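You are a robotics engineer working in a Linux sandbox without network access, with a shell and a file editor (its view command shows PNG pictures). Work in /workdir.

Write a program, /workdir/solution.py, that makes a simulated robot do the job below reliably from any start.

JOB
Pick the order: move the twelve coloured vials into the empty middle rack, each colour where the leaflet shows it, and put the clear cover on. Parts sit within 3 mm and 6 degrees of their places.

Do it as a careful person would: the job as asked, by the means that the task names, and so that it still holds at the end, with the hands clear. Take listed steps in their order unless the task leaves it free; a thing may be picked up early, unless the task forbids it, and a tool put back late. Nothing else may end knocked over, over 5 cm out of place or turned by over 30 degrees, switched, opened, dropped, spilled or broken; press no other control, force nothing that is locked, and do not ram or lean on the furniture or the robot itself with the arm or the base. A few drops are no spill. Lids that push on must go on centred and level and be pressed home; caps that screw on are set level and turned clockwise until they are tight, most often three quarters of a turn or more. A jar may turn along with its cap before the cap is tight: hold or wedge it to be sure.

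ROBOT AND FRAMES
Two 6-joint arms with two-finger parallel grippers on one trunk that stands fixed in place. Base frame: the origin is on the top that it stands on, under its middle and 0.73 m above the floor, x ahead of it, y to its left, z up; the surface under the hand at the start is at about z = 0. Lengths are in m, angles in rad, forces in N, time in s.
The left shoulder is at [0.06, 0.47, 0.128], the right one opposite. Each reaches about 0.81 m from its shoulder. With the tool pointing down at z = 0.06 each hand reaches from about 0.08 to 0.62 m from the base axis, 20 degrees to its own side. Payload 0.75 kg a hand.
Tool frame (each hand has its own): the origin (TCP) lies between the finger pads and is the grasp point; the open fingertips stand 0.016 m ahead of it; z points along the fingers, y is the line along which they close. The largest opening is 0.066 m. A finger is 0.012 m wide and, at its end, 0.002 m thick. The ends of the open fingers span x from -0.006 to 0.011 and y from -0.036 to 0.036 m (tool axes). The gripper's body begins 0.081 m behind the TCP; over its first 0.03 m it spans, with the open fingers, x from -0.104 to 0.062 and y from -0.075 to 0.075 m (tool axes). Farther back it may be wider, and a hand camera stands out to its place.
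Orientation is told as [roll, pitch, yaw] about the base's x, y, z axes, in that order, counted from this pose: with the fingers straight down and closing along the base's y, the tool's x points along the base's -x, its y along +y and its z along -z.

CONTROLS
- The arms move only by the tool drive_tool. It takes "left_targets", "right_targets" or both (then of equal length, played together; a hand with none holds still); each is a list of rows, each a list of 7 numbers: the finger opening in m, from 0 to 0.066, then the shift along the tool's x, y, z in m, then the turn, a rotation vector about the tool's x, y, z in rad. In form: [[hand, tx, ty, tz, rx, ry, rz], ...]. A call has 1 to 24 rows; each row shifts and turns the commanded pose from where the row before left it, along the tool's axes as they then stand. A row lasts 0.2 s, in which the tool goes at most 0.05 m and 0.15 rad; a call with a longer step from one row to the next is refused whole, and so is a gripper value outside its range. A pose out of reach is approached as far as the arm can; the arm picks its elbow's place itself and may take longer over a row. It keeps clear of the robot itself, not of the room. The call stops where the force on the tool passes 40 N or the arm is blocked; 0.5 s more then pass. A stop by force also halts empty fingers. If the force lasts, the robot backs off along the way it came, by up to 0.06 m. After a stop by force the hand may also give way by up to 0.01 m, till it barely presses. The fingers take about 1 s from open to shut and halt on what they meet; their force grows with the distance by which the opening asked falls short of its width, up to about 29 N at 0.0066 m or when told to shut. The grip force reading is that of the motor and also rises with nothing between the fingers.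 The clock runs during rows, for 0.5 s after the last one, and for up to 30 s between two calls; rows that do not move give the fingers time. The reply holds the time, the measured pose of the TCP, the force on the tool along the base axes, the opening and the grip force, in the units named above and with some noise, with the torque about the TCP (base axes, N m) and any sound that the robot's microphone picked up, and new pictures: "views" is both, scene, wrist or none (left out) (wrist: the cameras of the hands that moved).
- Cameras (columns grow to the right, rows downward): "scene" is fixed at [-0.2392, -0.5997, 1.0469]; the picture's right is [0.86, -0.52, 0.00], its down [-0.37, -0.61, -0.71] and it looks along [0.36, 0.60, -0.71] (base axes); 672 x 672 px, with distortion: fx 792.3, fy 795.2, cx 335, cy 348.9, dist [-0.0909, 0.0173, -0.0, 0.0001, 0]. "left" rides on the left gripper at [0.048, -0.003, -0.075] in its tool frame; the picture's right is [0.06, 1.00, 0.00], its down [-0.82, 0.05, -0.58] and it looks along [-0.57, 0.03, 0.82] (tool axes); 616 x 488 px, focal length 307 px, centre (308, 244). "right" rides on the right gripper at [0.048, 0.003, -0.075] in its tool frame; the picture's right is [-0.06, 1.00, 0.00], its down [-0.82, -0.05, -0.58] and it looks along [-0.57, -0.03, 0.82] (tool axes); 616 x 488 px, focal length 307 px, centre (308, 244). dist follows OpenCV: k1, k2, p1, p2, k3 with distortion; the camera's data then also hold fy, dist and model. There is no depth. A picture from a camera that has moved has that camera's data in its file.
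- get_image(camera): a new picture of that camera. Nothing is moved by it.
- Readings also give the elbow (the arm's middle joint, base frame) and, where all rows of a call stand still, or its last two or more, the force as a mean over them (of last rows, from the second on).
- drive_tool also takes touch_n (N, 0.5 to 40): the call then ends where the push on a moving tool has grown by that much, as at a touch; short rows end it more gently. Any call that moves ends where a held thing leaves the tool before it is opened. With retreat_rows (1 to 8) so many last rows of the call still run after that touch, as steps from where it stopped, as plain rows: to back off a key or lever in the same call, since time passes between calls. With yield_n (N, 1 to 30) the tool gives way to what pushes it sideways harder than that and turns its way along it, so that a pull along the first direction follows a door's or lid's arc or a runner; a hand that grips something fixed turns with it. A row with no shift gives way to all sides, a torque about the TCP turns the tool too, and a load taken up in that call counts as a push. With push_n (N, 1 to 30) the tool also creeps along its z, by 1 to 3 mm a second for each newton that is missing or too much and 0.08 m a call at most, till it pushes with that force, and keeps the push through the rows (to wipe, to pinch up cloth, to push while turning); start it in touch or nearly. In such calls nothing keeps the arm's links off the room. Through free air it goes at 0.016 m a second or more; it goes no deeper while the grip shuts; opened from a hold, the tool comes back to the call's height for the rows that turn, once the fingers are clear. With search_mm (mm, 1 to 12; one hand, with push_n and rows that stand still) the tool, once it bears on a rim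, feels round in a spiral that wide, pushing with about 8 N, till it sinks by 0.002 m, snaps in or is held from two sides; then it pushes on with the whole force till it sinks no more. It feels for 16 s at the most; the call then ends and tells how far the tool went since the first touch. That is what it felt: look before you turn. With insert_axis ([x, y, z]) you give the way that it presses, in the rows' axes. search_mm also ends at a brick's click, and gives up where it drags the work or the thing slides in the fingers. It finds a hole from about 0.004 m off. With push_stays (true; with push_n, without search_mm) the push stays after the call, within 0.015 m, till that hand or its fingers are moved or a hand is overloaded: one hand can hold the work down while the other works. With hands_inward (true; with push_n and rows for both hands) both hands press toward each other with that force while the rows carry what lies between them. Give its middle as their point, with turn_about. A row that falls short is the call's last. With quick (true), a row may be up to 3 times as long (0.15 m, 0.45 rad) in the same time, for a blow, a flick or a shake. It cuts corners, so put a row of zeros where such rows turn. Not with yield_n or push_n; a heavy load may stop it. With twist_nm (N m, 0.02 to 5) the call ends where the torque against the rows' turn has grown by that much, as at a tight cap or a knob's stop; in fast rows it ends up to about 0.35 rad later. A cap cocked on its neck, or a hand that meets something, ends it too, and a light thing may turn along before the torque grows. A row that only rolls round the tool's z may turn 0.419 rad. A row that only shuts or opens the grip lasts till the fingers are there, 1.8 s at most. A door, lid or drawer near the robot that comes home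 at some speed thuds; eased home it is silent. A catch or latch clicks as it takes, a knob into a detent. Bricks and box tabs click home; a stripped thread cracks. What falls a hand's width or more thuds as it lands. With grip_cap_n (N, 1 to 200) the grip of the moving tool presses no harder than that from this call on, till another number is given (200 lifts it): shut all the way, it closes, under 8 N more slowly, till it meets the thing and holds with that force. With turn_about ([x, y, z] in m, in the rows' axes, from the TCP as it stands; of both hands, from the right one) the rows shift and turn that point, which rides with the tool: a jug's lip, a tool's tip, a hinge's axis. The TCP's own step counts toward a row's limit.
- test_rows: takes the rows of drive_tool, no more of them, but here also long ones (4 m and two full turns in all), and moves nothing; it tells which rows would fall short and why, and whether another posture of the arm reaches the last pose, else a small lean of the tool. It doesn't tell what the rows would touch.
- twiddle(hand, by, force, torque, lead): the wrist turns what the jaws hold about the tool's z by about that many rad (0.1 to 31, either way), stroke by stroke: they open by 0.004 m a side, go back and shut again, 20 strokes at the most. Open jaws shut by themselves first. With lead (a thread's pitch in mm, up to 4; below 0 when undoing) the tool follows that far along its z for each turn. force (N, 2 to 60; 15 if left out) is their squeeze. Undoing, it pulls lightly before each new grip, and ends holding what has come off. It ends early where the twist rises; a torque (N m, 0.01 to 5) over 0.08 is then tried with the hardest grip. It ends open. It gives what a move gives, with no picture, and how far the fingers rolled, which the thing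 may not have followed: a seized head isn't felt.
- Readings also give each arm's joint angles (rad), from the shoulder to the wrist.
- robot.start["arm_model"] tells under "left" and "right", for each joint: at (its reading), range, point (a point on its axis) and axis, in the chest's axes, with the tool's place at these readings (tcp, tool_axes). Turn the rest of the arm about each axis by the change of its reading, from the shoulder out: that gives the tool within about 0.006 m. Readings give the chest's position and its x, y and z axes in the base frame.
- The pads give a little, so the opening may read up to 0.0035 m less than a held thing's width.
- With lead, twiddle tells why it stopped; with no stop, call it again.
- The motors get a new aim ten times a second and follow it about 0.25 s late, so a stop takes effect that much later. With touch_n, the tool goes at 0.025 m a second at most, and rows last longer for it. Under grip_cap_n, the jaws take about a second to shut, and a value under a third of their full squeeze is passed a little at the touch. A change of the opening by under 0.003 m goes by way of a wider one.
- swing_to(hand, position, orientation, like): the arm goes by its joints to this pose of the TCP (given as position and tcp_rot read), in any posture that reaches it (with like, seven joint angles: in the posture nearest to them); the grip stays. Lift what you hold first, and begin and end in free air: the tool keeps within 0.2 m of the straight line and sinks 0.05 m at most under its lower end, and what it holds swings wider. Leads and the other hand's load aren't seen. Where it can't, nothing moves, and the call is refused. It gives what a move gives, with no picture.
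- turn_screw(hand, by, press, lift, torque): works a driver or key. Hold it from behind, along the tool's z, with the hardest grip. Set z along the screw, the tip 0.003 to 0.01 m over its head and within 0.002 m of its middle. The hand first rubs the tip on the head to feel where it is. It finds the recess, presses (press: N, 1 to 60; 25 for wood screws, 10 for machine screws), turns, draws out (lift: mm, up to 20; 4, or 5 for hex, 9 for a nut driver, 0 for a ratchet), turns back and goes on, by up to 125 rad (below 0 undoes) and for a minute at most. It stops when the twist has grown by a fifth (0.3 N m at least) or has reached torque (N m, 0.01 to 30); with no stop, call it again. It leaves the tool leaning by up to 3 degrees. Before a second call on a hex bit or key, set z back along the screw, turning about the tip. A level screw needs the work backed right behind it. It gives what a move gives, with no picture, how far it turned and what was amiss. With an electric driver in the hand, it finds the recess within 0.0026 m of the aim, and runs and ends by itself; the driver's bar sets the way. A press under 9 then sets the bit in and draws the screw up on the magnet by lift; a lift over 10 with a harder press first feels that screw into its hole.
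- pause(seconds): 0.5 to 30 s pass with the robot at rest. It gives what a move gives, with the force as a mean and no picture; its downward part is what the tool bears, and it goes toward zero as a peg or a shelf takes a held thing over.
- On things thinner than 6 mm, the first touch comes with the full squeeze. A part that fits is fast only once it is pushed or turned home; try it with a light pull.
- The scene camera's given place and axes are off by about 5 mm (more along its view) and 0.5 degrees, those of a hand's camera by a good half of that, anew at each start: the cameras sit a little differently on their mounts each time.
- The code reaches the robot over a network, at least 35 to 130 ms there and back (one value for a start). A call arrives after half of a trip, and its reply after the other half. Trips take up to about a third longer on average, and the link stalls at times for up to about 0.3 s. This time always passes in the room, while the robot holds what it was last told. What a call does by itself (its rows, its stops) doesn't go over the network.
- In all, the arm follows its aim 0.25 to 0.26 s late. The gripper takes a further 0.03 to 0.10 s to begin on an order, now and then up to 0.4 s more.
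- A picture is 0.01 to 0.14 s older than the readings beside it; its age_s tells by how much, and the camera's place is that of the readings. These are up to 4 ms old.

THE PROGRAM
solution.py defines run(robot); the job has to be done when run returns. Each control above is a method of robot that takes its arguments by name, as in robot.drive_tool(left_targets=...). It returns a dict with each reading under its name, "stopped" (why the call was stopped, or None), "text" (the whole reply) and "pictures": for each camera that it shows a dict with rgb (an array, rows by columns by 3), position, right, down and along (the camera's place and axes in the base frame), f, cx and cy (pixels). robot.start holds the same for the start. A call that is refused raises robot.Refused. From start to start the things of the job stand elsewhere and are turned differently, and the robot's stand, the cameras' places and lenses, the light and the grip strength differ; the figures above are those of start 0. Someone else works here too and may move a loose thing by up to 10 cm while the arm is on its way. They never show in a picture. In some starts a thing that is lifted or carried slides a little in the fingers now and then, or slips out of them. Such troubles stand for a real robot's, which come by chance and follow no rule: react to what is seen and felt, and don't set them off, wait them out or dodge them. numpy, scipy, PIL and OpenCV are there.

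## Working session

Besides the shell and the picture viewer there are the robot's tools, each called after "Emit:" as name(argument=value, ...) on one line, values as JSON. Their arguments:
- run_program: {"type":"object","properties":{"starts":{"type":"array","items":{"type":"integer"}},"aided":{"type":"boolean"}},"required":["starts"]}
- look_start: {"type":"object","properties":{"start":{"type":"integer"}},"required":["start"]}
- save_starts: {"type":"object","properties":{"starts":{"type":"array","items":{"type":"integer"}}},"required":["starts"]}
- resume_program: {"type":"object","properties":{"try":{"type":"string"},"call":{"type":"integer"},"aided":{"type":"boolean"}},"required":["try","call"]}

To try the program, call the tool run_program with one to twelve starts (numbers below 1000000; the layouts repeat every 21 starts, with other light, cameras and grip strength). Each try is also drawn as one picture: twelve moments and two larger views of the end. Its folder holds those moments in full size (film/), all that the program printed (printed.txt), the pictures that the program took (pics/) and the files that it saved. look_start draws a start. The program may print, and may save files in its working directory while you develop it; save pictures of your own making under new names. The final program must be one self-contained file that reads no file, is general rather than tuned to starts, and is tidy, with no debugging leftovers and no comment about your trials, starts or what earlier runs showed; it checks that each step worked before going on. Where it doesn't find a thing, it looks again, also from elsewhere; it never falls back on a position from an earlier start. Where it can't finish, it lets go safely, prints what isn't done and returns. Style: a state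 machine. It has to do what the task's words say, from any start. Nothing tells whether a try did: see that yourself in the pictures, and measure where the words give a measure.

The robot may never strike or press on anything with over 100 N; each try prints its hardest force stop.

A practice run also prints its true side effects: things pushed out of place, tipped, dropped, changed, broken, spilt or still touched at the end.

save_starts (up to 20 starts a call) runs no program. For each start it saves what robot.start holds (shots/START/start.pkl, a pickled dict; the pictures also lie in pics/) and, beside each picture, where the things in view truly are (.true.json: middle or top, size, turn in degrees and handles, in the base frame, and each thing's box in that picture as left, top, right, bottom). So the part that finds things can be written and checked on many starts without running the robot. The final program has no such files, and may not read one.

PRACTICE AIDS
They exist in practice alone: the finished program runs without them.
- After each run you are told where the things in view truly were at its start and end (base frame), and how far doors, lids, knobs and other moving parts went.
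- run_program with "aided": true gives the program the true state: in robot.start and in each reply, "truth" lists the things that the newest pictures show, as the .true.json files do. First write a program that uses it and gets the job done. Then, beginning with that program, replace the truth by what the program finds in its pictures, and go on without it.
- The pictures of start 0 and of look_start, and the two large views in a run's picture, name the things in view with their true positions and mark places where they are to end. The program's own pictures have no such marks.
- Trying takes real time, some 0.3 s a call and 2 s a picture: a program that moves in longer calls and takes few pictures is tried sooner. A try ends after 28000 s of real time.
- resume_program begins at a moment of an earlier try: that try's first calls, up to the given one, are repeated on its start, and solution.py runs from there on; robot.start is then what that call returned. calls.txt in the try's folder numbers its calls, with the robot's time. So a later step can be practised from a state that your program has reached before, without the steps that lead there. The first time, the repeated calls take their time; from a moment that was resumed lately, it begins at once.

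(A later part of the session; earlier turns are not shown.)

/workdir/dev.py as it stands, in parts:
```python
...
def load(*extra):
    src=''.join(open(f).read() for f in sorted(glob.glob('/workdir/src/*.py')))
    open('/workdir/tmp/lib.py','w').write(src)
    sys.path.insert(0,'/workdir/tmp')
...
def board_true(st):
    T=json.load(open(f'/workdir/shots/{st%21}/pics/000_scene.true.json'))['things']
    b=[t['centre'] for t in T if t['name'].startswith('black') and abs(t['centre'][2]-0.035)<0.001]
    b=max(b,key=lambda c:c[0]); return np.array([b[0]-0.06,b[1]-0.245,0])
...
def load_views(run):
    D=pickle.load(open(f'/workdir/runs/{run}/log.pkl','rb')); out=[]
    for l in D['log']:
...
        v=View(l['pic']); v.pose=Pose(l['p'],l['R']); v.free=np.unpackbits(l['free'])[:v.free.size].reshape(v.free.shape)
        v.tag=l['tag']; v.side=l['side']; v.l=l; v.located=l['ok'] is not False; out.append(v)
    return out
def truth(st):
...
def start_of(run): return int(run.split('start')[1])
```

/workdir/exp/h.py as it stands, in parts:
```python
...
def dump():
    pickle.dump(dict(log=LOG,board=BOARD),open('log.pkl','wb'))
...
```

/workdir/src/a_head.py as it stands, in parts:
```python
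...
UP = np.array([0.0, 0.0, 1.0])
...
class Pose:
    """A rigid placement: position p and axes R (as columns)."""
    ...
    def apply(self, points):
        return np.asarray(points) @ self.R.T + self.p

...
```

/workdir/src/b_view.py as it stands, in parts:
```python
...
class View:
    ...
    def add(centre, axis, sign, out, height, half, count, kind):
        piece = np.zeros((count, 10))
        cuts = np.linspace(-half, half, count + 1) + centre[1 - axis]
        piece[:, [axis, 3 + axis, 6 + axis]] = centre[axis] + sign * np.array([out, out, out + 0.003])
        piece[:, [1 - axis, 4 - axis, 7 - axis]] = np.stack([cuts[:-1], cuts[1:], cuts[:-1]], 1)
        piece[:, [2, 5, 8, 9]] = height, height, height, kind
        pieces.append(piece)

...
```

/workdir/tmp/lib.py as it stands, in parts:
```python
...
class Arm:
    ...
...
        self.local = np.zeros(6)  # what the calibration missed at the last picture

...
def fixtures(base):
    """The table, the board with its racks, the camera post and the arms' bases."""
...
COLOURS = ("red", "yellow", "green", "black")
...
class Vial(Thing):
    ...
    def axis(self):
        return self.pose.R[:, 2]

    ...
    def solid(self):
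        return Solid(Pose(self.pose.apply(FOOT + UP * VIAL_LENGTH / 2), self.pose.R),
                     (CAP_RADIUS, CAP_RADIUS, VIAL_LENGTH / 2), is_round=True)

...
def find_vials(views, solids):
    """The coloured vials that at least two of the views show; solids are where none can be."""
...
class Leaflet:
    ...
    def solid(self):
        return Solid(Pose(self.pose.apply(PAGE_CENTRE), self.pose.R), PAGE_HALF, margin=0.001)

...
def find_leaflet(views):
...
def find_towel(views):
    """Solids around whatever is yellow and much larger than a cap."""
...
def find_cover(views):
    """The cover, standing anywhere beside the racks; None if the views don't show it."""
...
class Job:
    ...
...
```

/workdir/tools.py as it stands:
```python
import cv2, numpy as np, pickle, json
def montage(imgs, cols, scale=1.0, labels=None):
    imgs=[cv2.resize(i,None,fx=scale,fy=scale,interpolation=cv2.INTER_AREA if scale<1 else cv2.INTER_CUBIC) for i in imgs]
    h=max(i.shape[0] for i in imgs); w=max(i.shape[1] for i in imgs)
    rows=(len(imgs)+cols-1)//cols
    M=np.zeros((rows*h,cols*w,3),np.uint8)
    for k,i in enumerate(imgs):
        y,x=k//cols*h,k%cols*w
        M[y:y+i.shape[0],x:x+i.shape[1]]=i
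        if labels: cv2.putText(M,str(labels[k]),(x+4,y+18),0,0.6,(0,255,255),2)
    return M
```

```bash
    def holds(self):
        return self.arm.opening == 0 and self.arm.width > 0.006

    def look_at_load(self):
        """Locates the hand, and finds how the thing now sits in its fingers."""
        if not self.holds():
            raise Trouble("the hand has lost what it held")
        self.thing.pose = self.arm.tool @ self.hold
        view = self.look()
        tool, fits = self.arm.tool, []
        for pitch, loose in ((0, 1), (0, 3), (0.3, 3), (-0.3, 3), (0.6, 3), (-0.6, 3), (1.0, 3), (-1.0, 3)):
            self.thing.pose = tool @ Pose(PINCH - rot_y(pitch) @ PINCH, rot_y(pitch)) @ self.hold
            share = self.thing.refit([view], turned(loose ** 2 * self.thing.play, tool.R))
            fits.append((share - 0.03 * loose, self.thing.pose))
            if share > self.thing.well_seen:
                break
        share, pose = max(fits, key=lambda fit: fit[0])
        if share > 0.3:
            self.hold = tool.inverse() @ pose
        self.thing.pose = tool @ self.hold
        self.share = share

    def lower(self, place, point, height):
        """Brings the load over its place, then down to a height above it, and looks again.
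        Returns the tool's pose with the load in its place; None if the load has slid too far for that."""
        planned = self.hold
        self.go(place @ self.hold.inverse(), look=True)
        for low in (False, True):
            if low:
                self.arm.move((place @ self.hold.inverse()).shifted(height * UP), look=True)
            self.look_at_load()
            if np.linalg.norm(planned.step_to(self.hold) / np.repeat([0.007, 0.2], 3)) > 1:
                rise_clear(self.arm, self.spheres())
                return None
        return place @ self.hold.inverse()

    def let_go(self, opening):
        """Opens the fingers, draws them straight up, and looks."""
        self.arm.grip(opening)
        self.hold = None
        self.arm.creep(self.arm.tool.shifted(0.012 * UP), stride=0.004)
        self.arm.move(raised(self.arm.tool.shifted(0.025 * UP), self.spheres()), look=True)
        return self.look()

    # -- the states ---------------------------------------------------------------------------
    def find_board(self):
        pictures = self.robot.start["pictures"] if self.troubles == 0 else {
            camera: self.robot.get_image(camera=camera)["pictures"][camera] for camera in ("scene", "left", "right")}
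        base = find_board([View(pictures["scene"])]) or find_board([View(picture) for picture in pictures.values()])
        if base is None:
            raise Trouble("the board is not in sight")
        for arm in self.arms:
            arm.start_from(base)
        return State.SURVEY

    def survey(self):
        """Each hand looks over its half of the table, each time from other places."""
        views, self.thing, again = [], None, self.surveys > 0
        for arm in (self.arms[::-1] if again and self.arm is self.arms[1] else self.arms):
            self.use(arm)
            stations = np.array(STATIONS + FAR_STATIONS * (self.misses > 1)) * (1, np.sign(arm.shoulder[1]))
            stations += again * self.random.uniform(-0.025, 0.025, stations.shape)
            own = self.views_of(np.c_[stations, np.full(len(stations), 0.02)], 0.27, self.random.uniform(-0.5, 0.5) * again)
            if not again:
                arm.calibrate_mount(own)
            if sum(self.locate(view) for view in own) < 3:
                raise Trouble("the hand's camera does not recognise the board")
            views += own
        self.surveys, self.misses = self.surveys + 1, self.misses + 1
        self.leaflet = find_leaflet(views) or self.leaflet
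        if self.order is None and self.leaflet:
            self.order = self.leaflet.read(views)
        if self.order is None:
            raise Trouble("the leaflet cannot be read")
        self.towel, self.cover = find_towel(views), find_cover(views)
        found = find_vials(views, fixtures(self.arm.base) + [self.leaflet.solid()] + self.towel)
        self.vials = [vial for colour in range(4)
                      for vial in [vial for vial in found if vial.colour == colour][:sum(self.order == colour)]]
        self.stocked -= {vial.well for vial in self.vials}
        return State.CHOOSE

    def choose(self):
        """Picks the next well, row by row as the leaflet has it, and a vial for it."""
        wells, loose = self.open_wells(), [vial for vial in self.vials if not self.placed(vial)]
        if not wells:
            return State.CHECK_RACK
        if self.picks >= MOST_PICKS:
            return State.FINISH
        shoulders = np.array([arm.frames()[0].p[:2] for arm in self.arms])
        cost = np.zeros((len(wells), len(loose)))
        for (i, well), (j, vial) in itertools.product(enumerate(wells), enumerate(loose)):
            shoulder = shoulders[np.linalg.norm(shoulders - vial.pose.p[:2], axis=1).argmin()]
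            cost[i, j] = (((WELLS[well] - shoulder) ** 2).sum() + 10 * (vial.colour != self.order[well])
                          - 0.002 * (12 - well) * (vial is self.thing))
        pairs = [(wells[i], loose[j]) for i, j in zip(*linear_sum_assignment(cost)) if cost[i, j] < 5]
        if self.misses < 3 and wells[0] not in dict(pairs):
            raise Trouble(f"no {COLOURS[self.order[wells[0]]]} vial is in sight")
        for well, self.thing in pairs:
            self.planner = Planner(self.arms, well, self.solids())
            self.move = self.planner.take_move(self.thing)
            if np.isfinite(self.move.value):
                return State.TAKE
        raise Trouble("no vial that is needed can be reached")

    def take(self):
        """Grips the chosen thing, if a close look finds it where it was, and lifts it."""
        thing, target = self.thing, self.move.tool
        self.use(self.move.arm)
        rise_clear(self.arm, self.spheres())
        self.arm.opening = HANDLE_GAP if thing is self.cover else VIAL_GAP
        grasp, seen = thing.pose.inverse() @ target, thing.pose
        self.go(target, look=True)
        for height in (None, 0.025):
            if height is not None:
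                if self.arm.tool.p[2] < target.p[2] + height + 0.012:
                    break
                self.arm.move(target.shifted(height * UP), look=True)
            view = self.look()
            self.share = thing.refit([view], doubt([0.002, 0.002, 0.0006 if view.located else 0.002], 0.03))
            if self.share < 0.4 or np.linalg.norm(thing.pose.p - seen.p) > 0.007:
                thing.pose = seen
                raise Trouble("the thing to take is not where it was")
            target = thing.pose @ grasp
        self.picks += 1
        self.arm.move(target.shifted(0.016 * UP))
        if self.arm.creep(target, stride=0.004) > 0.004:
            raise Trouble("the fingers met something")
        self.arm.grip(0.0)
        if not self.holds() or self.arm.width > 0.016:
            raise Trouble("the grip missed")
        self.hold = self.arm.tool.inverse() @ thing.pose
        self.hold = self.hold.shifted([0, -self.hold.apply(thing.pose.local(target.apply(PINCH)))[1], 0])
        if thing is not self.cover and thing.well is not None:
            if self.arm.creep(self.arm.tool.shifted(0.024 * UP), stride=0.004, give=0.006):
                raise Trouble("the vial sticks in its well")
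        rise_clear(self.arm, self.spheres(), look=True)
        self.tries = 0
        return State.CARRY

    def carry(self):
        """Sees how the load is held, and decides where it goes."""
        self.look_at_load()
        if self.thing is self.cover:
            return State.PUT_COVER
        self.move = self.planner.leave_move(self.arm, self.hold, insert=self.tries < 4)
        if not np.isfinite(self.move.value):
            raise Trouble("there is nowhere to put the vial")
        return State.SET_DOWN if self.move.well is None else State.INSERT

    def insert(self):
        vial, self.tries = self.thing, self.tries + 1
        target = self.lower(self.move.tool @ self.hold, FOOT, 0.03)
        if target is None:
            return State.CARRY
        aside = target.R[:, 0] * (1, 1, 0) * (0.0, 0.0, 0.0015, -0.0015, 0.0)[self.tries]
        self.short = self.arm.creep(target.shifted(aside), self.hold.apply(FOOT))
        if self.short > 0.011:
            self.arm.creep(self.arm.tool.shifted(0.012 * UP), self.hold.apply(FOOT), stride=0.004)
            rise_clear(self.arm, self.spheres(), look=True)
            return State.CARRY
        vial.pose = Pose(np.r_[WELLS[self.move.well], SEATED], np.eye(3))
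        self.share = vial.refit([self.let_go(RELEASE_GAP)], doubt([0.0007, 0.0007, 0.001], 0.015))
        if self.share < 0.4 or not self.placed(vial):
            raise Trouble("the vial does not sit in its well")
        self.misses = 0
        return State.CHOOSE

    def set_down(self):
        vial, place = self.thing, self.move.tool @ self.hold
        target = self.lower(place, FOOT, 0.02)
        if target is None:
            return State.CARRY
        self.short = self.arm.creep(target.shifted(-0.003 * UP), self.hold.p, give=0.003)
        vial.pose = Pose(np.r_[self.arm.tool.apply(self.hold.p)[:2], place.p[2]], place.R)
        self.share = vial.refit([self.let_go(VIAL_GAP)], doubt([0.003, 0.003, 0.0006], 0.03))
        if self.share < 0.4:
            raise Trouble("the vial is not where it was put")
        return State.CHOOSE

    def check_rack(self):
        return State.CHOOSE_COVER

    def choose_cover(self):
        if self.cover is None:
            raise Trouble("the cover is not in sight")
        self.thing = self.cover
        self.move = cover_move(self.arms, self.cover, self.solids())
        if not np.isfinite(self.move.value):
            raise Trouble("the cover cannot be reached")
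        return State.TAKE

    def put_cover(self):
        self.tries += 1
        move = best_move(self.arm, self.hold, RACK_LEDGE * UP, rot_z(np.array([0, np.pi])), self.solids(), HANDLE_GAP)
        if not np.isfinite(move.value):
            raise Trouble("the rack cannot be reached with the cover")
        target = self.lower(move.tool @ self.hold, np.zeros(3), 0.02)
        if target is None:
            return State.CARRY
        self.short = self.arm.creep(target.shifted(-0.006 * UP), self.hold.p, give=0.005)
        if self.short > 0.01:
            rise_clear(self.arm, self.spheres(), look=True)
            return State.CARRY
        self.cover.pose = move.tool @ move.hold
        self.let_go(HANDLE_GAP)
        return State.CHECK_COVER

    def check_cover(self):
        self.covered = True
        return State.FINISH

    def recover(self):
        if self.arm.base is None:
            return State.FIND_BOARD
        if self.hold is not None and self.holds():
            rise_clear(self.arm, self.spheres())
            return State.CARRY
        self.hold = None
        if self.arm.opening == 0:
            self.arm.grip(max(VIAL_GAP, self.arm.width + 0.008))
        return State.SURVEY

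    def finish(self):
        self.thing = None
        self.park()
        print("done" if self.covered else f"not done: {self.open_wells()}")
        return State.DONE


def run(robot):
    Job(robot).run()
E
python3 - <<'E'
def sub(path,*pairs):
    s=open(path).read()
    for a,b in pairs:
        assert s.count(a)==1,(path,a,s.count(a))
        s=s.replace(a,b)
    open(path,'w').write(s)
sub('/workdir/src/c_arm.py',('''        self.base = Pose(np.zeros(3), np.eye(3))  # the robot's base in the world
        self.calibration = np.zeros(len(CALIBRATION_DOUBT))
        self.doubt = np.diag(CALIBRATION_DOUBT ** 2)
        self.local = np.zeros(6)  # what the calibration missed at the last picture
''','''        self.start_from(None)
'''),('''    def read(self, reply):''','''    def start_from(self, base):
        """Starts the calibration anew, with the robot's base at this pose in the world."""
        self.base = base
        self.calibration, self.doubt = np.zeros(len(CALIBRATION_DOUBT)), np.diag(CALIBRATION_DOUBT ** 2)
        self.local = np.zeros(6)  # what the calibration missed at the last picture

    def read(self, reply):'''))
sub('/workdir/src/f_vials.py',("0, 5)])\n","0, 5)])\n    play, well_seen = doubt([0.0015, 0.0005, 0.002], [0.012, 0.05, 0.012]), 0.75\n"))
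sub('/workdir/src/h_cover.py',("np.zeros(48)]\n","np.zeros(48)]\n    play, well_seen = doubt([0.002, 0.0007, 0.0015], [0.02, 0.04, 0.02]), 0.5\n"))
E
cat > exp/dbg.py <<'E'
import pickle, json, time, traceback, os
np.set_printoptions(precision=1,suppress=True,linewidth=220)
ST=int(os.getcwd().split('start')[-1]); OUT=open('out.txt','w'); LOG=[]; G={'state':'','calls':0,'t0':time.time()}
def say(*a): print(*a,file=OUT,flush=True)
def board_true(st):
    T=json.load(open(f'/workdir/shots/{st%21}/pics/000_scene.true.json'))['things']
    b=[t['centre'] for t in T if t['name'].startswith('black') and abs(t['centre'][2]-0.035)<0.001]
    b=max(b,key=lambda c:c[0]); return np.array([b[0]-0.06,b[1]-0.245,0])
BOARD=board_true(ST)
def things(r):
    t=r.get('truth') or []
    return t['things'] if isinstance(t,dict) else t
class Spy:
    def __init__(s,r): s.r=r; s.start=r.start; s.Refused=r.Refused
    def __getattr__(s,n):
        def f(**k):
            G['calls']+=1; rep=getattr(s.r,n)(**k); G['last']=rep
            if rep.get('pictures'): G['pics']=rep['pictures']; G['truth']=things(rep)
            if rep.get('stopped') or 'sound' in rep.get('text','').lower() or 'out of reach' in rep.get('text',''): say('   TEXT',rep['text'][:700].replace('\n',' | '))
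            return rep
        return f
_pic=Arm.picture
def picture(A):
    v=_pic(A); pic={k:x for k,x in G['pics'][A.side].items() if k!='rgb'}
    v.l=dict(tag=G['state'],side=A.side,pic=pic,png=cv2.imencode('.png',v.rgb)[1],free=np.packbits(v.free),width=A.width,truth=G.get('truth',[]),q=A.q,call=G['calls'],view=v,arm=A,tool=(A.tool.p,A.tool.R),mount=(A.mount.p,A.mount.R)); v.n=len(LOG); LOG.append(v.l); G['view']=v
    return v
Arm.picture=picture
_loc=Arm.locate
def locate(A,v,vials):
    ok=_loc(A,v,vials); v.l['mount']=(A.mount.p,A.mount.R); t=v.pose@A.mount.inverse(); v.l['tool']=(t.p,t.R)
    if G['state']!='survey' or not ok: say('   pic',v.n,A.side,'loc',ok,getattr(v,'innovation',np.zeros(6))*1000,(v.debug[4].mean().round(2),len(v.debug[4])) if hasattr(v,'debug') else '')
    return ok
Arm.locate=locate
_creep=Arm.creep
def creep(A,target,point=FINGERTIP,**k):
    tr=[]; mv=A.move
    def move(*a,**kk):
        mv(*a,**kk); m=(A.tool.apply(point)-target.apply(point))*1000; u=unit((A.tool.p-A.frames()[0].p)*[1,1,0])
        tr.append([m@u,np.cross(u,m)[2],m[2],G['last'][A.side+'_wrist_force'][2]])
    A.move=move
    try: r=_creep(A,target,point,**k); return r
    finally:
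        del A.move
        if tr: tr=np.array(tr); say('   creep r',tr[:,0],'t',tr[:,1],'z',tr[:,2].round(0),'F',tr[:,3].round(0))
Arm.creep=creep
_refit=Thing.refit
def refit(th,views,spread):
    g=th.pose; r=_refit(th,views,spread)
    if G['state']!='survey' and views:
        c=th.solid().pose.p if isinstance(th,Vial) else th.pose.apply(UP*0.0295); T=[t for t in views[-1].l['truth'] if ('vial' in t['name'])==isinstance(th,Vial)]
        t=min(T,key=lambda t:np.linalg.norm(np.array(t['centre'])-BOARD-c),default=None); A=views[-1].arm
        views[-1].l.setdefault('fits',[]).append((getattr(th,'colour',-1),(g.p,g.R),(th.pose.p,th.pose.R),spread,r))
        say('   fit',round(r,2),'step',g.step_to(th.pose)*1000,'tilt',np.degrees(np.arccos(th.pose.R[2,2])).round(1),*(('err(tool)',A.tool.R.T@(c-np.array(t['centre'])+BOARD)*1000,'true tilt',t['tilt']) if t else ()))
    return r
Thing.refit=refit
def wrap(name):
    f=getattr(Job,name)
    def g(J):
        G['state']=name; say(name.upper(),'call',G['calls'],'t',G.get('last',{}).get('time'),'real',round(time.time()-G['t0']))
        try: r=f(J)
        except Exception as e: say('  TROUBLE',repr(e)); raise
        if name=='survey':
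            say('   ',[(COLOURS[v.colour][0],(v.pose.p*1000).round().astype(int).tolist(),round(float(v.score),2)) for v in J.vials],J.cover and J.cover.pose.p*1000)
            if STOP_AFTER_SURVEY: return State.DONE
        if name in('choose','carry','choose_cover') and J.move and J.move.arm and r.name in('TAKE','INSERT','SET_DOWN'):
            m=J.move; say('   ->',r.name,m.arm.side,getattr(J.thing,'colour',None),J.thing.pose.p*1000,'well',J.planner and J.planner.well,'val',round(m.value,1),'beta',np.degrees(np.arctan2(-m.hold.R[0,2],-m.hold.R[2,2])).round(),'hold',m.hold.p*1000,'tool',m.tool.p*1000,'q',m.arm.joints_for(m.tool.p,m.tool.R))
        return r
    setattr(Job,name,g)
for s in State:
    if s is not State.DONE: wrap(s.name.lower())
STOP_AFTER_SURVEY=False
def run(robot):
    J=None
    try: J=Job(Spy(robot)); J.run()
    except Exception: say(traceback.format_exc()); print(traceback.format_exc()[-600:])
    finally:
        say('END call',G['calls'],'real',round(time.time()-G['t0']),'troubles',J.troubles,'picks',J.picks)
        for l in LOG: v=l.pop('view'); l.pop('arm'); l.update(p=v.pose.p,R=v.pose.R,ok=v.located)
        pickle.dump(dict(log=LOG,board=BOARD,arms=[(a.base.p,a.base.R,a.calibration) for a in J.arms]),open('log.pkl','wb'))
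E
echo "STOP_AFTER_SURVEY=True" > exp/stop.py
python3 - <<'E'
s=open('/workdir/dev.py').read()
s=s.replace("        v=View(l['pic']);","        if 'png' in l: l['pic']['rgb']=cv2.imdecode(l['png'],1)\n        v=View(l['pic']);")
open('/workdir/dev.py','w').write(s)
E
python3 build.py exp/dbg.py exp/stop.py; python3 tmp/fc.py; df -h /workdir | tail -1; du -sh runs
```

```text
1803 lines
010_start0 [ 0.51 -0.49 -1.34] -0.4 0 0.8 [0.58 0.58 1.  ] 1.0
010_start2 [ 0.08  0.12 -0.65] 0.4 0 0.1 [0.61 0.73 1.  ] 0.9
010_start7 [ 0.62  0.4  -0.74] -0.4 0 0.9 [0.51 0.66 1.  ] 1.0
010_start8 none
010_start10 [ 0.43 -0.16 -0.35] 0.1 6 5.8 [0.55 0.74 1.  ] 1.0
010_start11 [ 0.24  0.23 -0.06] -0.1 0 0.0 [0.42 0.6  1.  ] 0.9
010_start14 none
010_start15 [ 0.23  0.17 -0.41] 0.1 0 0.4 [0.59 0.78 1.  ] 0.9
010_start16 [-0.09  0.18 -0.13] 0.2 0 0.3 [0.56 0.64 1.  ] 0.9
010_start17 [ 0.27  0.05 -0.7 ] 0.3 0 0.2 [0.41 0.79 1.  ] 0.9
010_start19 [ 0.02  0.36 -0.53] 0.0 0 0.2 [0.46 0.76 1.  ] 1.0
010_start20 [-0.03  0.17 -0.59] -0.3 0 0.3 [0.59 0.81 1.  ] 0.9
009_start4 [ 0.25 -0.09 -0.64] 0.1 0 0.1 [0.37 0.81 8.  ] 0.9
/dev/vda        252G  2.6G   79G   4% /
982M	runs
```

Emit:
run_program(starts=[1,3,5,6,8,9,12,13,14,18], aided=true)

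```text
start 1: the program ran to its end; ended at 63 s after 24 calls; force stops 0; side effects: none; picture: runs/011_start1/film.png
truly, at the start (base frame, m): red capped vial middle [0.456, 0.068, 0.032], turned 173.0 degrees; black capped vial middle [0.4, 0.135, 0.035], turned -76.0 degrees; green capped vial middle [0.4, 0.045, 0.035], turned -134.0 degrees; yellow capped vial middle [0.373, 0.075, 0.035], turned -68.0 degrees; yellow capped vial middle [0.307, 0.135, 0.035], turned -139.0 degrees; green capped vial middle [0.195, 0.094, 0.024], turned 45.0 degrees; red capped vial middle [0.253, 0.135, 0.035], turned -105.0 degrees; black capped vial middle [0.216, 0.052, 0.032], turned -78.0 degrees; black capped vial middle [0.443, -0.233, 0.032], turned -15.0 degrees; red capped vial middle [0.408, -0.391, 0.032], turned 146.0 degrees; green capped vial middle [0.313, -0.434, 0.024], turned 175.0 degrees; yellow capped vial middle [0.354, -0.239, 0.032], turned -90.0 degrees; clear rack cover middle [0.28, -0.31, 0.038], turned -90.0 degrees; white capped vial middle [0.373, 0.045, 0.035], turned -81.0 degrees; white capped vial middle [0.307, 0.075, 0.035], turned -66.0 degrees; white capped vial middle [0.373, 0.105, 0.035], turned -122.0 degrees
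truly, at the end (base frame, m): red capped vial middle [0.456, 0.068, 0.032], turned 173.0 degrees; black capped vial middle [0.4, 0.135, 0.035], turned -76.0 degrees; green capped vial middle [0.4, 0.045, 0.035], turned -134.0 degrees; yellow capped vial middle [0.373, 0.075, 0.035], turned -68.0 degrees; yellow capped vial middle [0.307, 0.135, 0.035], turned -139.0 degrees; green capped vial middle [0.195, 0.094, 0.024], turned 45.0 degrees; red capped vial middle [0.253, 0.135, 0.035], turned -105.0 degrees; black capped vial middle [0.216, 0.052, 0.032], turned -78.0 degrees; black capped vial middle [0.443, -0.233, 0.032], turned -15.0 degrees; red capped vial middle [0.408, -0.391, 0.032], turned 146.0 degrees; green capped vial middle [0.313, -0.434, 0.024], turned 175.0 degrees; yellow capped vial middle [0.354, -0.239, 0.032], turned -90.0 degrees; clear rack cover middle [0.28, -0.31, 0.038], turned -90.0 degrees; white capped vial middle [0.373, 0.045, 0.035], turned -81.0 degrees; white capped vial middle [0.427, 0.045, 0.035], turned -147.0 degrees; white capped vial middle [0.307, 0.075, 0.035], turned -66.0 degrees

start 3: the program ran to its end; ended at 61 s after 24 calls; force stops 0; side effects: none; picture: runs/011_start3/film.png
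truly, at the start (base frame, m): red capped vial middle [0.435, 0.027, 0.032], turned -152.0 degrees; black capped vial middle [0.4, 0.185, 0.035], turned -76.0 degrees; green capped vial middle [0.4, 0.095, 0.035], turned -134.0 degrees; yellow capped vial middle [0.373, 0.125, 0.035], turned -68.0 degrees; yellow capped vial middle [0.307, 0.185, 0.035], turned -139.0 degrees; green capped vial middle [0.28, 0.155, 0.035], turned -71.0 degrees; red capped vial middle [0.224, 0.243, 0.032], turned -39.0 degrees; black capped vial middle [0.253, 0.095, 0.035], turned -88.0 degrees; black capped vial middle [0.485, -0.236, 0.024], turned -56.0 degrees; red capped vial middle [0.315, -0.163, 0.032], turned 158.0 degrees; green capped vial middle [0.338, -0.201, 0.032], turned -111.0 degrees; yellow capped vial middle [0.453, -0.349, 0.032], turned 148.0 degrees; clear rack cover middle [0.25, -0.302, 0.038], turned -179.0 degrees; white capped vial middle [0.307, 0.125, 0.035], turned -66.0 degrees; white capped vial middle [0.307, 0.155, 0.035], turned -99.0 degrees; white capped vial middle [0.28, 0.125, 0.035], turned -25.0 degrees
truly, at the end (base frame, m): red capped vial middle [0.435, 0.027, 0.032], turned -152.0 degrees; black capped vial middle [0.4, 0.185, 0.035], turned -76.0 degrees; green capped vial middle [0.4, 0.095, 0.035], turned -134.0 degrees; yellow capped vial middle [0.373, 0.125, 0.035], turned -68.0 degrees; yellow capped vial middle [0.307, 0.185, 0.035], turned -139.0 degrees; green capped vial middle [0.28, 0.155, 0.035], turned -71.0 degrees; red capped vial middle [0.224, 0.243, 0.032], turned -39.0 degrees; black capped vial middle [0.253, 0.095, 0.035], turned -88.0 degrees; black capped vial middle [0.485, -0.236, 0.024], turned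 -56.0 degrees; red capped vial middle [0.315, -0.163, 0.032], turned 158.0 degrees; green capped vial middle [0.338, -0.201, 0.032], turned -111.0 degrees; yellow capped vial middle [0.453, -0.349, 0.032], turned 148.0 degrees; clear rack cover middle [0.25, -0.302, 0.038], turned -179.0 degrees; white capped vial middle [0.373, 0.095, 0.035], turned -81.0 degrees; white capped vial middle [0.427, 0.095, 0.035], turned -147.0 degrees; white capped vial middle [0.427, 0.125, 0.035], turned -46.0 degrees

start 5: the program ran to its end; ended at 58 s after 24 calls; force stops 0; side effects: none; picture: runs/011_start5/film.png
truly, at the start (base frame, m): red capped vial middle [0.49, 0.268, 0.024], turned 113.0 degrees; black capped vial middle [0.4, 0.285, 0.035], turned -76.0 degrees; green capped vial middle [0.486, 0.151, 0.024], turned -178.0 degrees; yellow capped vial middle [0.373, 0.225, 0.035], turned -68.0 degrees; yellow capped vial middle [0.307, 0.285, 0.035], turned -139.0 degrees; green capped vial middle [0.222, 0.293, 0.032], turned -154.0 degrees; red capped vial middle [0.251, 0.338, 0.032], turned -148.0 degrees; black capped vial middle [0.211, 0.218, 0.032], turned 148.0 degrees; black capped vial middle [0.46, -0.216, 0.032], turned 11.0 degrees; red capped vial middle [0.371, -0.256, 0.032], turned -131.0 degrees; green capped vial middle [0.341, -0.133, 0.032], turned 57.0 degrees; yellow capped vial middle [0.323, -0.244, 0.032], turned -119.0 degrees; clear rack cover middle [0.203, -0.156, 0.037], turned 72.0 degrees; white capped vial middle [0.4, -0.115, 0.035], turned -94.0 degrees; white capped vial middle [0.373, -0.145, 0.035], turned -132.0 degrees; white capped vial middle [0.427, -0.115, 0.035], turned -35.0 degrees
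truly, at the end (base frame, m): red capped vial middle [0.49, 0.268, 0.024], turned 113.0 degrees; black capped vial middle [0.4, 0.285, 0.035], turned -76.0 degrees; green capped vial middle [0.486, 0.151, 0.024], turned -178.0 degrees; yellow capped vial middle [0.373, 0.225, 0.035], turned -68.0 degrees; yellow capped vial middle [0.307, 0.285, 0.035], turned -139.0 degrees; green capped vial middle [0.222, 0.293, 0.032], turned -154.0 degrees; red capped vial middle [0.251, 0.338, 0.032], turned -148.0 degrees; black capped vial middle [0.211, 0.218, 0.032], turned 148.0 degrees; black capped vial middle [0.46, -0.216, 0.032], turned 11.0 degrees; yellow capped vial middle [0.323, -0.244, 0.032], turned -119.0 degrees; clear rack cover middle [0.203, -0.156, 0.037], turned 72.0 degrees; white capped vial middle [0.427, 0.195, 0.035], turned -147.0 degrees; white capped vial middle [0.373, 0.195, 0.035], turned -81.0 degrees; twelve well dispatch rack middle [0.34, 0.04, 0.021], turned -90.0 degrees; yellow towel middle [0.295, -0.425, 0.027], its own corners [[0.219, -0.355, 0.007], [0.303, -0.448, 0.003], [0.358, -0.544, 0.003], [0.24, -0.386, 0.027]], 21% lying open; white capped vial middle [0.427, 0.225, 0.035], turned -46.0 degrees

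start 6: the program ran to its end; ended at 59 s after 24 calls; force stops 0; side effects: none; picture: runs/011_start6/film.png
truly, at the start (base frame, m): red capped vial middle [0.459, 0.156, 0.032], turned -28.0 degrees; black capped vial middle [0.4, 0.235, 0.035], turned -76.0 degrees; green capped vial middle [0.4, 0.145, 0.035], turned -134.0 degrees; yellow capped vial middle [0.373, 0.175, 0.035], turned -68.0 degrees; yellow capped vial middle [0.307, 0.235, 0.035], turned -139.0 degrees; green capped vial middle [0.215, 0.191, 0.032], turned 118.0 degrees; red capped vial middle [0.249, 0.285, 0.032], turned -86.0 degrees; black capped vial middle [0.253, 0.145, 0.035], turned -88.0 degrees; black capped vial middle [0.51, -0.274, 0.024], turned 110.0 degrees; red capped vial middle [0.367, -0.131, 0.032], turned -143.0 degrees; green capped vial middle [0.373, -0.165, 0.035], turned -145.0 degrees; yellow capped vial middle [0.431, -0.043, 0.032], turned 164.0 degrees; clear rack cover middle [0.261, -0.184, 0.038], turned -6.0 degrees; white capped vial middle [0.4, -0.165, 0.035], turned -94.0 degrees; white capped vial middle [0.373, -0.195, 0.035], turned -132.0 degrees; white capped vial middle [0.427, -0.165, 0.035], turned -35.0 degrees
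truly, at the end (base frame, m): red capped vial middle [0.459, 0.156, 0.032], turned -28.0 degrees; black capped vial middle [0.4, 0.235, 0.035], turned -76.0 degrees; green capped vial middle [0.4, 0.145, 0.035], turned -134.0 degrees; yellow capped vial middle [0.373, 0.175, 0.035], turned -68.0 degrees; yellow capped vial middle [0.307, 0.235, 0.035], turned -139.0 degrees; green capped vial middle [0.215, 0.191, 0.032], turned 118.0 degrees; red capped vial middle [0.249, 0.285, 0.032], turned -86.0 degrees; black capped vial middle [0.253, 0.145, 0.035], turned -88.0 degrees; black capped vial middle [0.51, -0.274, 0.024], turned 110.0 degrees; red capped vial middle [0.367, -0.131, 0.032], turned -143.0 degrees; green capped vial middle [0.373, -0.165, 0.035], turned -145.0 degrees; yellow capped vial middle [0.431, -0.043, 0.032], turned 164.0 degrees; clear rack cover middle [0.261, -0.184, 0.038], turned -6.0 degrees; white capped vial middle [0.373, 0.145, 0.035], turned -81.0 degrees; white capped vial middle [0.427, 0.145, 0.035], turned -147.0 degrees; yellow towel middle [0.295, -0.475, 0.027], its own corners [[0.219, -0.405, 0.007], [0.303, -0.498, 0.003], [0.358, -0.594, 0.003], [0.24, -0.436, 0.027]], 21% lying open

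start 8: the program ran to its end; ended at 59 s after 24 calls; force stops 0; side effects: none; picture: runs/011_start8/film.png
truly, at the start (base frame, m): red capped vial middle [0.377, 0.255, 0.035], turned -118.0 degrees; black capped vial middle [0.35, 0.285, 0.035], turned -76.0 degrees; green capped vial middle [0.35, 0.195, 0.035], turned -134.0 degrees; yellow capped vial middle [0.323, 0.225, 0.035], turned -68.0 degrees; yellow capped vial middle [0.257, 0.285, 0.035], turned -139.0 degrees; green capped vial middle [0.181, 0.317, 0.032], turned 80.0 degrees; red capped vial middle [0.203, 0.285, 0.035], turned -105.0 degrees; black capped vial middle [0.168, 0.197, 0.032], turned 21.0 degrees; black capped vial middle [0.437, -0.079, 0.024], turned 86.0 degrees; red capped vial middle [0.285, -0.239, 0.032], turned -178.0 degrees; green capped vial middle [0.317, -0.294, 0.006], turned -12.0 degrees; yellow capped vial middle [0.284, -0.083, 0.032], turned 9.0 degrees; clear rack cover middle [0.183, -0.126, 0.038], turned 142.0 degrees; white capped vial middle [0.35, -0.115, 0.035], turned -94.0 degrees; white capped vial middle [0.323, -0.145, 0.035], turned -132.0 degrees; white capped vial middle [0.323, 0.255, 0.035], turned -122.0 degrees
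truly, at the end (base frame, m): red capped vial middle [0.377, 0.255, 0.035], turned -118.0 degrees; black capped vial middle [0.35, 0.285, 0.035], turned -76.0 degrees; green capped vial middle [0.35, 0.195, 0.035], turned -134.0 degrees; yellow capped vial middle [0.323, 0.225, 0.035], turned -68.0 degrees; yellow capped vial middle [0.257, 0.285, 0.035], turned -139.0 degrees; green capped vial middle [0.181, 0.317, 0.032], turned 80.0 degrees; red capped vial middle [0.203, 0.285, 0.035], turned -105.0 degrees; black capped vial middle [0.168, 0.197, 0.032], turned 21.0 degrees; black capped vial middle [0.437, -0.079, 0.024], turned 86.0 degrees; red capped vial middle [0.285, -0.239, 0.032], turned -178.0 degrees; green capped vial middle [0.317, -0.294, 0.006], turned -12.0 degrees; yellow capped vial middle [0.284, -0.083, 0.032], turned 9.0 degrees; clear rack cover middle [0.183, -0.126, 0.038], turned 142.0 degrees; white capped vial middle [0.323, 0.195, 0.035], turned -81.0 degrees; white capped vial middle [0.377, 0.195, 0.035], turned -147.0 degrees; white capped vial middle [0.377, 0.225, 0.035], turned -46.0 degrees

start 9: the program ran to its end; ended at 59 s after 24 calls; force stops 0; side effects: none; picture: runs/011_start9/film.png
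truly, at the start (base frame, m): red capped vial middle [0.494, 0.115, 0.024], turned 59.0 degrees; black capped vial middle [0.4, 0.185, 0.035], turned -76.0 degrees; green capped vial middle [0.4, 0.095, 0.035], turned -134.0 degrees; yellow capped vial middle [0.373, 0.125, 0.035], turned -68.0 degrees; yellow capped vial middle [0.307, 0.185, 0.035], turned -139.0 degrees; green capped vial middle [0.218, 0.215, 0.032], turned 41.0 degrees; red capped vial middle [0.215, 0.184, 0.032], turned 24.0 degrees; black capped vial middle [0.253, 0.095, 0.035], turned -88.0 degrees; black capped vial middle [0.434, -0.364, 0.032], turned -48.0 degrees; red capped vial middle [0.334, -0.274, 0.032], turned -123.0 degrees; green capped vial middle [0.384, -0.181, 0.032], turned -180.0 degrees; yellow capped vial middle [0.431, -0.117, 0.032], turned -32.0 degrees; clear rack cover middle [0.236, -0.252, 0.038], turned -82.0 degrees; white capped vial middle [0.307, 0.125, 0.035], turned -66.0 degrees; white capped vial middle [0.307, 0.155, 0.035], turned -99.0 degrees; white capped vial middle [0.28, 0.125, 0.035], turned -25.0 degrees
truly, at the end (base frame, m): red capped vial middle [0.494, 0.115, 0.024], turned 59.0 degrees; black capped vial middle [0.4, 0.185, 0.035], turned -76.0 degrees; green capped vial middle [0.4, 0.095, 0.035], turned -134.0 degrees; yellow capped vial middle [0.373, 0.125, 0.035], turned -68.0 degrees; yellow capped vial middle [0.307, 0.185, 0.035], turned -139.0 degrees; green capped vial middle [0.218, 0.215, 0.032], turned 41.0 degrees; red capped vial middle [0.215, 0.184, 0.032], turned 24.0 degrees; black capped vial middle [0.253, 0.095, 0.035], turned -88.0 degrees; black capped vial middle [0.434, -0.364, 0.032], turned -48.0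 degrees; red capped vial middle [0.334, -0.274, 0.032], turned -123.0 degrees; green capped vial middle [0.384, -0.181, 0.032], turned -180.0 degrees; clear rack cover middle [0.236, -0.252, 0.038], turned -82.0 degrees; white capped vial middle [0.373, 0.095, 0.035], turned -81.0 degrees; white capped vial middle [0.427, 0.095, 0.035], turned -147.0 degrees; white capped vial middle [0.427, 0.125, 0.035], turned -46.0 degrees; white capped vial middle [0.307, 0.125, 0.035], turned -66.0 degrees

start 12: the program ran to its end; ended at 60 s after 24 calls; force stops 0; side effects: none; picture: runs/011_start12/film.png
truly, at the start (base frame, m): red capped vial middle [0.482, 0.341, 0.024], turned -56.0 degrees; black capped vial middle [0.4, 0.335, 0.035], turned -76.0 degrees; green capped vial middle [0.4, 0.245, 0.035], turned -134.0 degrees; yellow capped vial middle [0.373, 0.275, 0.035], turned -68.0 degrees; yellow capped vial middle [0.307, 0.335, 0.035], turned -139.0 degrees; green capped vial middle [0.195, 0.325, 0.024], turned 86.0 degrees; red capped vial middle [0.215, 0.375, 0.032], turned -23.0 degrees; black capped vial middle [0.253, 0.245, 0.035], turned -88.0 degrees; black capped vial middle [0.46, 0.031, 0.032], turned -12.0 degrees; red capped vial middle [0.336, -0.054, 0.032], turned 28.0 degrees; green capped vial middle [0.346, 0.0, 0.032], turned -19.0 degrees; yellow capped vial middle [0.424, 0.05, 0.032], turned 9.0 degrees; clear rack cover middle [0.212, -0.124, 0.038], turned 117.0 degrees; twelve well dispatch rack middle [0.34, 0.09, 0.021], turned -90.0 degrees; white capped vial middle [0.4, -0.065, 0.035], turned -94.0 degrees; white capped vial middle [0.373, -0.095, 0.035], turned -132.0 degrees
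truly, at the end (base frame, m): red capped vial middle [0.482, 0.341, 0.024], turned -56.0 degrees; black capped vial middle [0.4, 0.335, 0.035], turned -76.0 degrees; green capped vial middle [0.4, 0.245, 0.035], turned -134.0 degrees; yellow capped vial middle [0.373, 0.275, 0.035], turned -68.0 degrees; yellow capped vial middle [0.307, 0.335, 0.035], turned -139.0 degrees; green capped vial middle [0.195, 0.325, 0.024], turned 86.0 degrees; red capped vial middle [0.215, 0.375, 0.032], turned -23.0 degrees; black capped vial middle [0.253, 0.245, 0.035], turned -88.0 degrees; black capped vial middle [0.46, 0.031, 0.032], turned -12.0 degrees; red capped vial middle [0.336, -0.054, 0.032], turned 28.0 degrees; green capped vial middle [0.346, 0.0, 0.032], turned -19.0 degrees; yellow capped vial middle [0.424, 0.05, 0.032], turned 9.0 degrees; clear rack cover middle [0.212, -0.124, 0.038], turned 117.0 degrees; white capped vial middle [0.427, 0.245, 0.035], turned -147.0 degrees; white capped vial middle [0.373, 0.245, 0.035], turned -81.0 degrees; white capped vial middle [0.427, 0.275, 0.035], turned -46.0 degrees

start 13: the program ran to its end; ended at 60 s after 24 calls; force stops 0; side effects: none; picture: runs/011_start13/film.png
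truly, at the start (base frame, m): red capped vial middle [0.516, 0.193, 0.024], turned -47.0 degrees; black capped vial middle [0.4, 0.185, 0.035], turned -76.0 degrees; green capped vial middle [0.4, 0.095, 0.035], turned -134.0 degrees; yellow capped vial middle [0.373, 0.125, 0.035], turned -68.0 degrees; yellow capped vial middle [0.307, 0.185, 0.035], turned -139.0 degrees; green capped vial middle [0.195, 0.179, 0.024], turned -18.0 degrees; red capped vial middle [0.221, 0.22, 0.032], turned -2.0 degrees; black capped vial middle [0.253, 0.095, 0.035], turned -88.0 degrees; black capped vial middle [0.456, -0.274, 0.032], turned -5.0 degrees; red capped vial middle [0.252, -0.36, 0.032], turned -21.0 degrees; green capped vial middle [0.373, -0.215, 0.035], turned -145.0 degrees; yellow capped vial middle [0.462, -0.326, 0.032], turned -3.0 degrees; clear rack cover middle [0.188, -0.253, 0.036], turned -5.0 degrees; white capped vial middle [0.307, 0.125, 0.035], turned -66.0 degrees; white capped vial middle [0.307, 0.155, 0.035], turned -99.0 degrees; white capped vial middle [0.28, 0.125, 0.035], turned -25.0 degrees
truly, at the end (base frame, m): red capped vial middle [0.516, 0.193, 0.024], turned -47.0 degrees; black capped vial middle [0.4, 0.185, 0.035], turned -76.0 degrees; green capped vial middle [0.4, 0.095, 0.035], turned -134.0 degrees; yellow capped vial middle [0.373, 0.125, 0.035], turned -68.0 degrees; yellow capped vial middle [0.307, 0.185, 0.035], turned -139.0 degrees; green capped vial middle [0.195, 0.179, 0.024], turned -18.0 degrees; red capped vial middle [0.221, 0.22, 0.032], turned -2.0 degrees; black capped vial middle [0.253, 0.095, 0.035], turned -88.0 degrees; red capped vial middle [0.252, -0.36, 0.032], turned -21.0 degrees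; green capped vial middle [0.373, -0.215, 0.035], turned -145.0 degrees; yellow capped vial middle [0.462, -0.326, 0.032], turned -3.0 degrees; clear rack cover middle [0.188, -0.253, 0.036], turned -5.0 degrees; white capped vial middle [0.373, 0.095, 0.035], turned -81.0 degrees; white capped vial middle [0.427, 0.095, 0.035], turned -147.0 degrees; white capped vial middle [0.427, 0.125, 0.035], turned -46.0 degrees; white capped vial middle [0.307, 0.125, 0.035], turned -66.0 degrees

start 14: the program ran to its end; ended at 60 s after 24 calls; force stops 0; side effects: none; picture: runs/011_start14/film.png
truly, at the start (base frame, m): red capped vial middle [0.448, 0.204, 0.012], turned 37.0 degrees; black capped vial middle [0.35, 0.285, 0.035], turned -76.0 degrees; green capped vial middle [0.35, 0.195, 0.035], turned -134.0 degrees; yellow capped vial middle [0.323, 0.225, 0.035], turned -68.0 degrees; yellow capped vial middle [0.257, 0.285, 0.035], turned -139.0 degrees; green capped vial middle [0.187, 0.319, 0.032], turned 179.0 degrees; red capped vial middle [0.131, 0.301, 0.006], turned 84.0 degrees; black capped vial middle [0.203, 0.195, 0.035], turned -88.0 degrees; black capped vial middle [0.448, -0.116, 0.015], turned 79.0 degrees; red capped vial middle [0.339, -0.26, 0.032], turned -111.0 degrees; green capped vial middle [0.257, -0.28, 0.024], turned -162.0 degrees; yellow capped vial middle [0.454, -0.154, 0.006], turned -93.0 degrees; clear rack cover middle [0.126, -0.135, 0.035], turned -63.0 degrees; white capped vial middle [0.35, -0.115, 0.035], turned -94.0 degrees; white capped vial middle [0.377, -0.115, 0.035], turned -35.0 degrees; white capped vial middle [0.377, -0.145, 0.035], turned -51.0 degrees
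truly, at the end (base frame, m): red capped vial middle [0.448, 0.204, 0.012], turned 37.0 degrees; black capped vial middle [0.35, 0.285, 0.035], turned -76.0 degrees; green capped vial middle [0.35, 0.195, 0.035], turned -134.0 degrees; yellow capped vial middle [0.323, 0.225, 0.035], turned -68.0 degrees; yellow capped vial middle [0.257, 0.285, 0.035], turned -139.0 degrees; green capped vial middle [0.187, 0.319, 0.032], turned 179.0 degrees; red capped vial middle [0.131, 0.301, 0.006], turned 84.0 degrees; black capped vial middle [0.203, 0.195, 0.035], turned -88.0 degrees; black capped vial middle [0.448, -0.116, 0.015], turned 79.0 degrees; red capped vial middle [0.339, -0.26, 0.032], turned -111.0 degrees; green capped vial middle [0.257, -0.28, 0.024], turned -162.0 degrees; yellow capped vial middle [0.454, -0.154, 0.006], turned -93.0 degrees; clear rack cover middle [0.126, -0.135, 0.035], turned -63.0 degrees; white capped vial middle [0.377, 0.195, 0.035], turned -147.0 degrees; white capped vial middle [0.323, 0.195, 0.035], turned -81.0 degrees; yellow towel middle [0.245, -0.426, 0.027], its own corners [[0.169, -0.356, 0.007], [0.253, -0.448, 0.003], [0.308, -0.544, 0.003], [0.19, -0.386, 0.027]], 21% lying open

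start 18: the program ran to its end; ended at 57 s after 24 calls; force stops 0; side effects: none; picture: runs/011_start18/film.png
truly, at the start (base frame, m): red capped vial middle [0.405, 0.172, 0.032], turned -89.0 degrees; black capped vial middle [0.35, 0.285, 0.035], turned -76.0 degrees; green capped vial middle [0.343, 0.165, 0.032], turned -37.0 degrees; yellow capped vial middle [0.323, 0.225, 0.035], turned -68.0 degrees; yellow capped vial middle [0.257, 0.285, 0.035], turned -139.0 degrees; green capped vial middle [0.131, 0.239, 0.006], turned 90.0 degrees; red capped vial middle [0.175, 0.315, 0.032], turned -54.0 degrees; black capped vial middle [0.166, 0.18, 0.032], turned 99.0 degrees; black capped vial middle [0.415, -0.132, 0.032], turned 78.0 degrees; red capped vial middle [0.272, -0.068, 0.032], turned 139.0 degrees; green capped vial middle [0.275, -0.117, 0.032], turned 99.0 degrees; yellow capped vial middle [0.334, -0.244, 0.032], turned -114.0 degrees; clear rack cover middle [0.198, -0.213, 0.038], turned -153.0 degrees; white capped vial middle [0.35, -0.115, 0.035], turned -94.0 degrees; white capped vial middle [0.377, -0.115, 0.035], turned -35.0 degrees; white capped vial middle [0.323, -0.145, 0.035], turned -132.0 degrees
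truly, at the end (base frame, m): red capped vial middle [0.405, 0.172, 0.032], turned -89.0 degrees; black capped vial middle [0.35, 0.285, 0.035], turned -76.0 degrees; green capped vial middle [0.343, 0.165, 0.032], turned -37.0 degrees; yellow capped vial middle [0.323, 0.225, 0.035], turned -68.0 degrees; yellow capped vial middle [0.257, 0.285, 0.035], turned -139.0 degrees; green capped vial middle [0.131, 0.239, 0.006], turned 90.0 degrees; red capped vial middle [0.175, 0.315, 0.032], turned -54.0 degrees; black capped vial middle [0.166, 0.18, 0.032], turned 99.0 degrees; black capped vial middle [0.415, -0.132, 0.032], turned 78.0 degrees; red capped vial middle [0.272, -0.068, 0.032], turned 139.0 degrees; green capped vial middle [0.275, -0.117, 0.032], turned 99.0 degrees; yellow capped vial middle [0.334, -0.244, 0.032], turned -114.0 degrees; clear rack cover middle [0.198, -0.213, 0.038], turned -153.0 degrees; white capped vial middle [0.377, 0.195, 0.035], turned -147.0 degrees; yellow towel middle [0.245, -0.426, 0.027], its own corners [[0.169, -0.355, 0.007], [0.253, -0.448, 0.003], [0.308, -0.544, 0.003], [0.19, -0.386, 0.027]], 21% lying open; white capped vial middle [0.323, 0.195, 0.035], turned -81.0 degrees
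```

```bash
cd /workdir && cat >> dev.py <<'E'
NEW=[r[14:] for r in sorted(glob.glob('/workdir/runs/011*'),key=lambda r:int(r.split('start')[1]))]
class Rb: pass
def arms_of(run):
    st=start_of(run); r=Rb(); r.start=pickle.load(open(f'/workdir/shots/{st%21}/start.pkl','rb')); r.Refused=KeyError
    J=Job(r)
    for a in J.arms: a.start_from(Pose(-board_true(st),np.eye(3)))
    return J
E
cat > tmp/fv.py <<'E'
import sys; sys.path.insert(0,'/workdir')
from dev import *
from multiprocessing import Pool
def one(run):
    cv2.setNumThreads(1)
    V=[v for v in load_views(run) if v.tag=='survey'][:22]; t0=time.time(); out=[]
    lf=find_leaflet(V); tw=find_towel(V); cov=find_cover(V)
    found=find_vials(V,fixtures(Pose(-board_true(start_of(run)),np.eye(3)))+[lf.solid()]+tw)
    pickle.dump((lf,tw,cov,found),open(f'/workdir/tmp/world_{run}.pkl','wb'))
    TT=truth(start_of(run)); T=[t for t in TT if 'vial' in t['name'] and 'white' not in t['name']]; tc=[t for t in TT if 'cover' in t['name']][0]
    used=set(); good=[]
    out.append(f"{run} n={len(found)} {time.time()-t0:.0f}s loc {sum(v.located for v in V)} cover {None if cov is None else ((cov.pose.apply(UP*0.0295)-tc['p'])*1000,np.array(cov.debug))}")
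    for t in T:
        c=[(np.linalg.norm(v.solid().pose.p-t['p']),i) for i,v in enumerate(found) if COLOURS[v.colour] in t['name']]
        d,i=min(c,default=(1,0))
        if d>0.012: out.append(f"  MISS {t['name']} {t['p']*1000} {t['tilt']} {round(d*1000)}"); continue
        used.add(i); v=found[i]; tilt=np.degrees(np.arccos(v.axis[2])); good.append(v.scores)
        if d>0.002 or abs(tilt-t['tilt'])>4 or v.score<1.4: out.append(f"  weak {t['name']} {t['p']*1000} {(v.solid().pose.p-t['p'])*1000} {t['tilt']} {round(tilt)} {v.scores}")
    for i,v in enumerate(found):
        if i not in used: out.append(f"  FALSE {COLOURS[v.colour]} {v.pose.p*1000} {v.axis} {v.scores}")
    return out,good
if __name__=='__main__':
  G=[]
  for out,good in Pool(2).imap(one,eval(sys.argv[1])): print('\n'.join(out)); G+=good
  print(np.percentile(G,[0,5,50],axis=0))
E
OMP_NUM_THREADS=1 python3 tmp/fv.py NEW; tail -n 2 runs/011_start1/out.txt
```

```text
011_start1 n=11 10s loc 22 cover None
  weak black capped vial [-124.  162.   32.] [-0.07  0.11  0.38] 0 0 [0.45 0.81 0.52 1.38]
  MISS green capped vial [ -27. -324.   24.] 0 487
011_start3 n=12 10s loc 22 cover (array([-0.19,  0.06, -0.22]), array([0.4 , 0.66, 3.  ]))
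011_start5 n=12 9s loc 22 cover (array([-0.62,  0.46, -0.37]), array([0.6 , 0.66, 1.  ]))
  weak red capped vial [-89. 298.  32.] [ 0.1   0.02 -0.02] 0 0 [0.73 0.7  0.35 1.39]
011_start6 n=12 9s loc 22 cover (array([ 0.2 , -0.05, -0.73]), array([0.34, 0.66, 3.  ]))
011_start8 n=14 11s loc 22 cover (array([-0.04, -0.06, -0.81]), array([0.41, 0.78, 4.  ]))
  FALSE green [195.31 -65.95  38.79] [ 0.55 -0.43  0.71] [0.74 0.38 0.67 1.23]
  FALSE black [ 193.78 -127.72   40.6 ] [0.39 0.34 0.85] [0.73 0.28 0.64 1.12]
011_start9 n=13 10s loc 22 cover (array([-0.02,  0.31, -0.86]), array([0.5 , 0.68, 2.  ]))
  weak red capped vial [-125.  244.   32.] [-0.01  0.49  0.12] 0 0 [0.58 0.71 0.37 1.3 ]
  FALSE black [ 197.32 -165.18   35.42] [0.27 0.06 0.96] [0.73 0.27 0.72 1.14]
011_start12 n=13 9s loc 22 cover (array([-0.29,  0.22,  0.09]), array([0.47, 0.69, 2.  ]))
  FALSE black [ 200.04 -176.74   40.54] [ 0.34 -0.04  0.94] [0.69 0.3  0.56 1.06]
011_start13 n=12 10s loc 22 cover (array([ 0.01,  0.41, -0.65]), array([0.37, 0.81, 6.  ]))
011_start14 n=12 9s loc 22 cover (array([-0.73,  0.11, -0.18]), array([0.35, 0.69, 4.  ]))
011_start18 n=11 9s loc 22 cover (array([ 0.01,  0.04, -0.12]), array([0.34, 0.74, 5.  ]))
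  weak yellow capped vial [-33. 245.  35.] [0.31 0.2  0.18] 0 0 [0.66 0.53 0.8  1.4 ]
  MISS red capped vial [-115.  275.   32.] 0 271
  weak black capped vial [-124.  140.   32.] [-0.18 -0.31  0.1 ] 0 0 [0.52 0.7  0.43 1.28]
[[0.44 0.53 0.34 1.28]
 [0.58 0.7  0.36 1.45]
 [0.84 0.81 0.63 1.69]]
    [('r', [-87, 245, 52], 1.7), ('r', [68, -281, 49], 1.62), ('r', [116, 178, 49], 1.57), ('y', [33, 185, 52], 1.58), ('y', [14, -129, 49], 1.53), ('y', [-33, 245, 52], 1.51), ('g', [60, 155, 52], 1.78), ('g', [-145, 204, 41], 1.57), ('b', [60, 245, 52], 1.76), ('b', [103, -123, 49], 1.71), ('b', [-124, 162, 49], 1.38)] None
END call 24 real 118 troubles 0 picks 0
```

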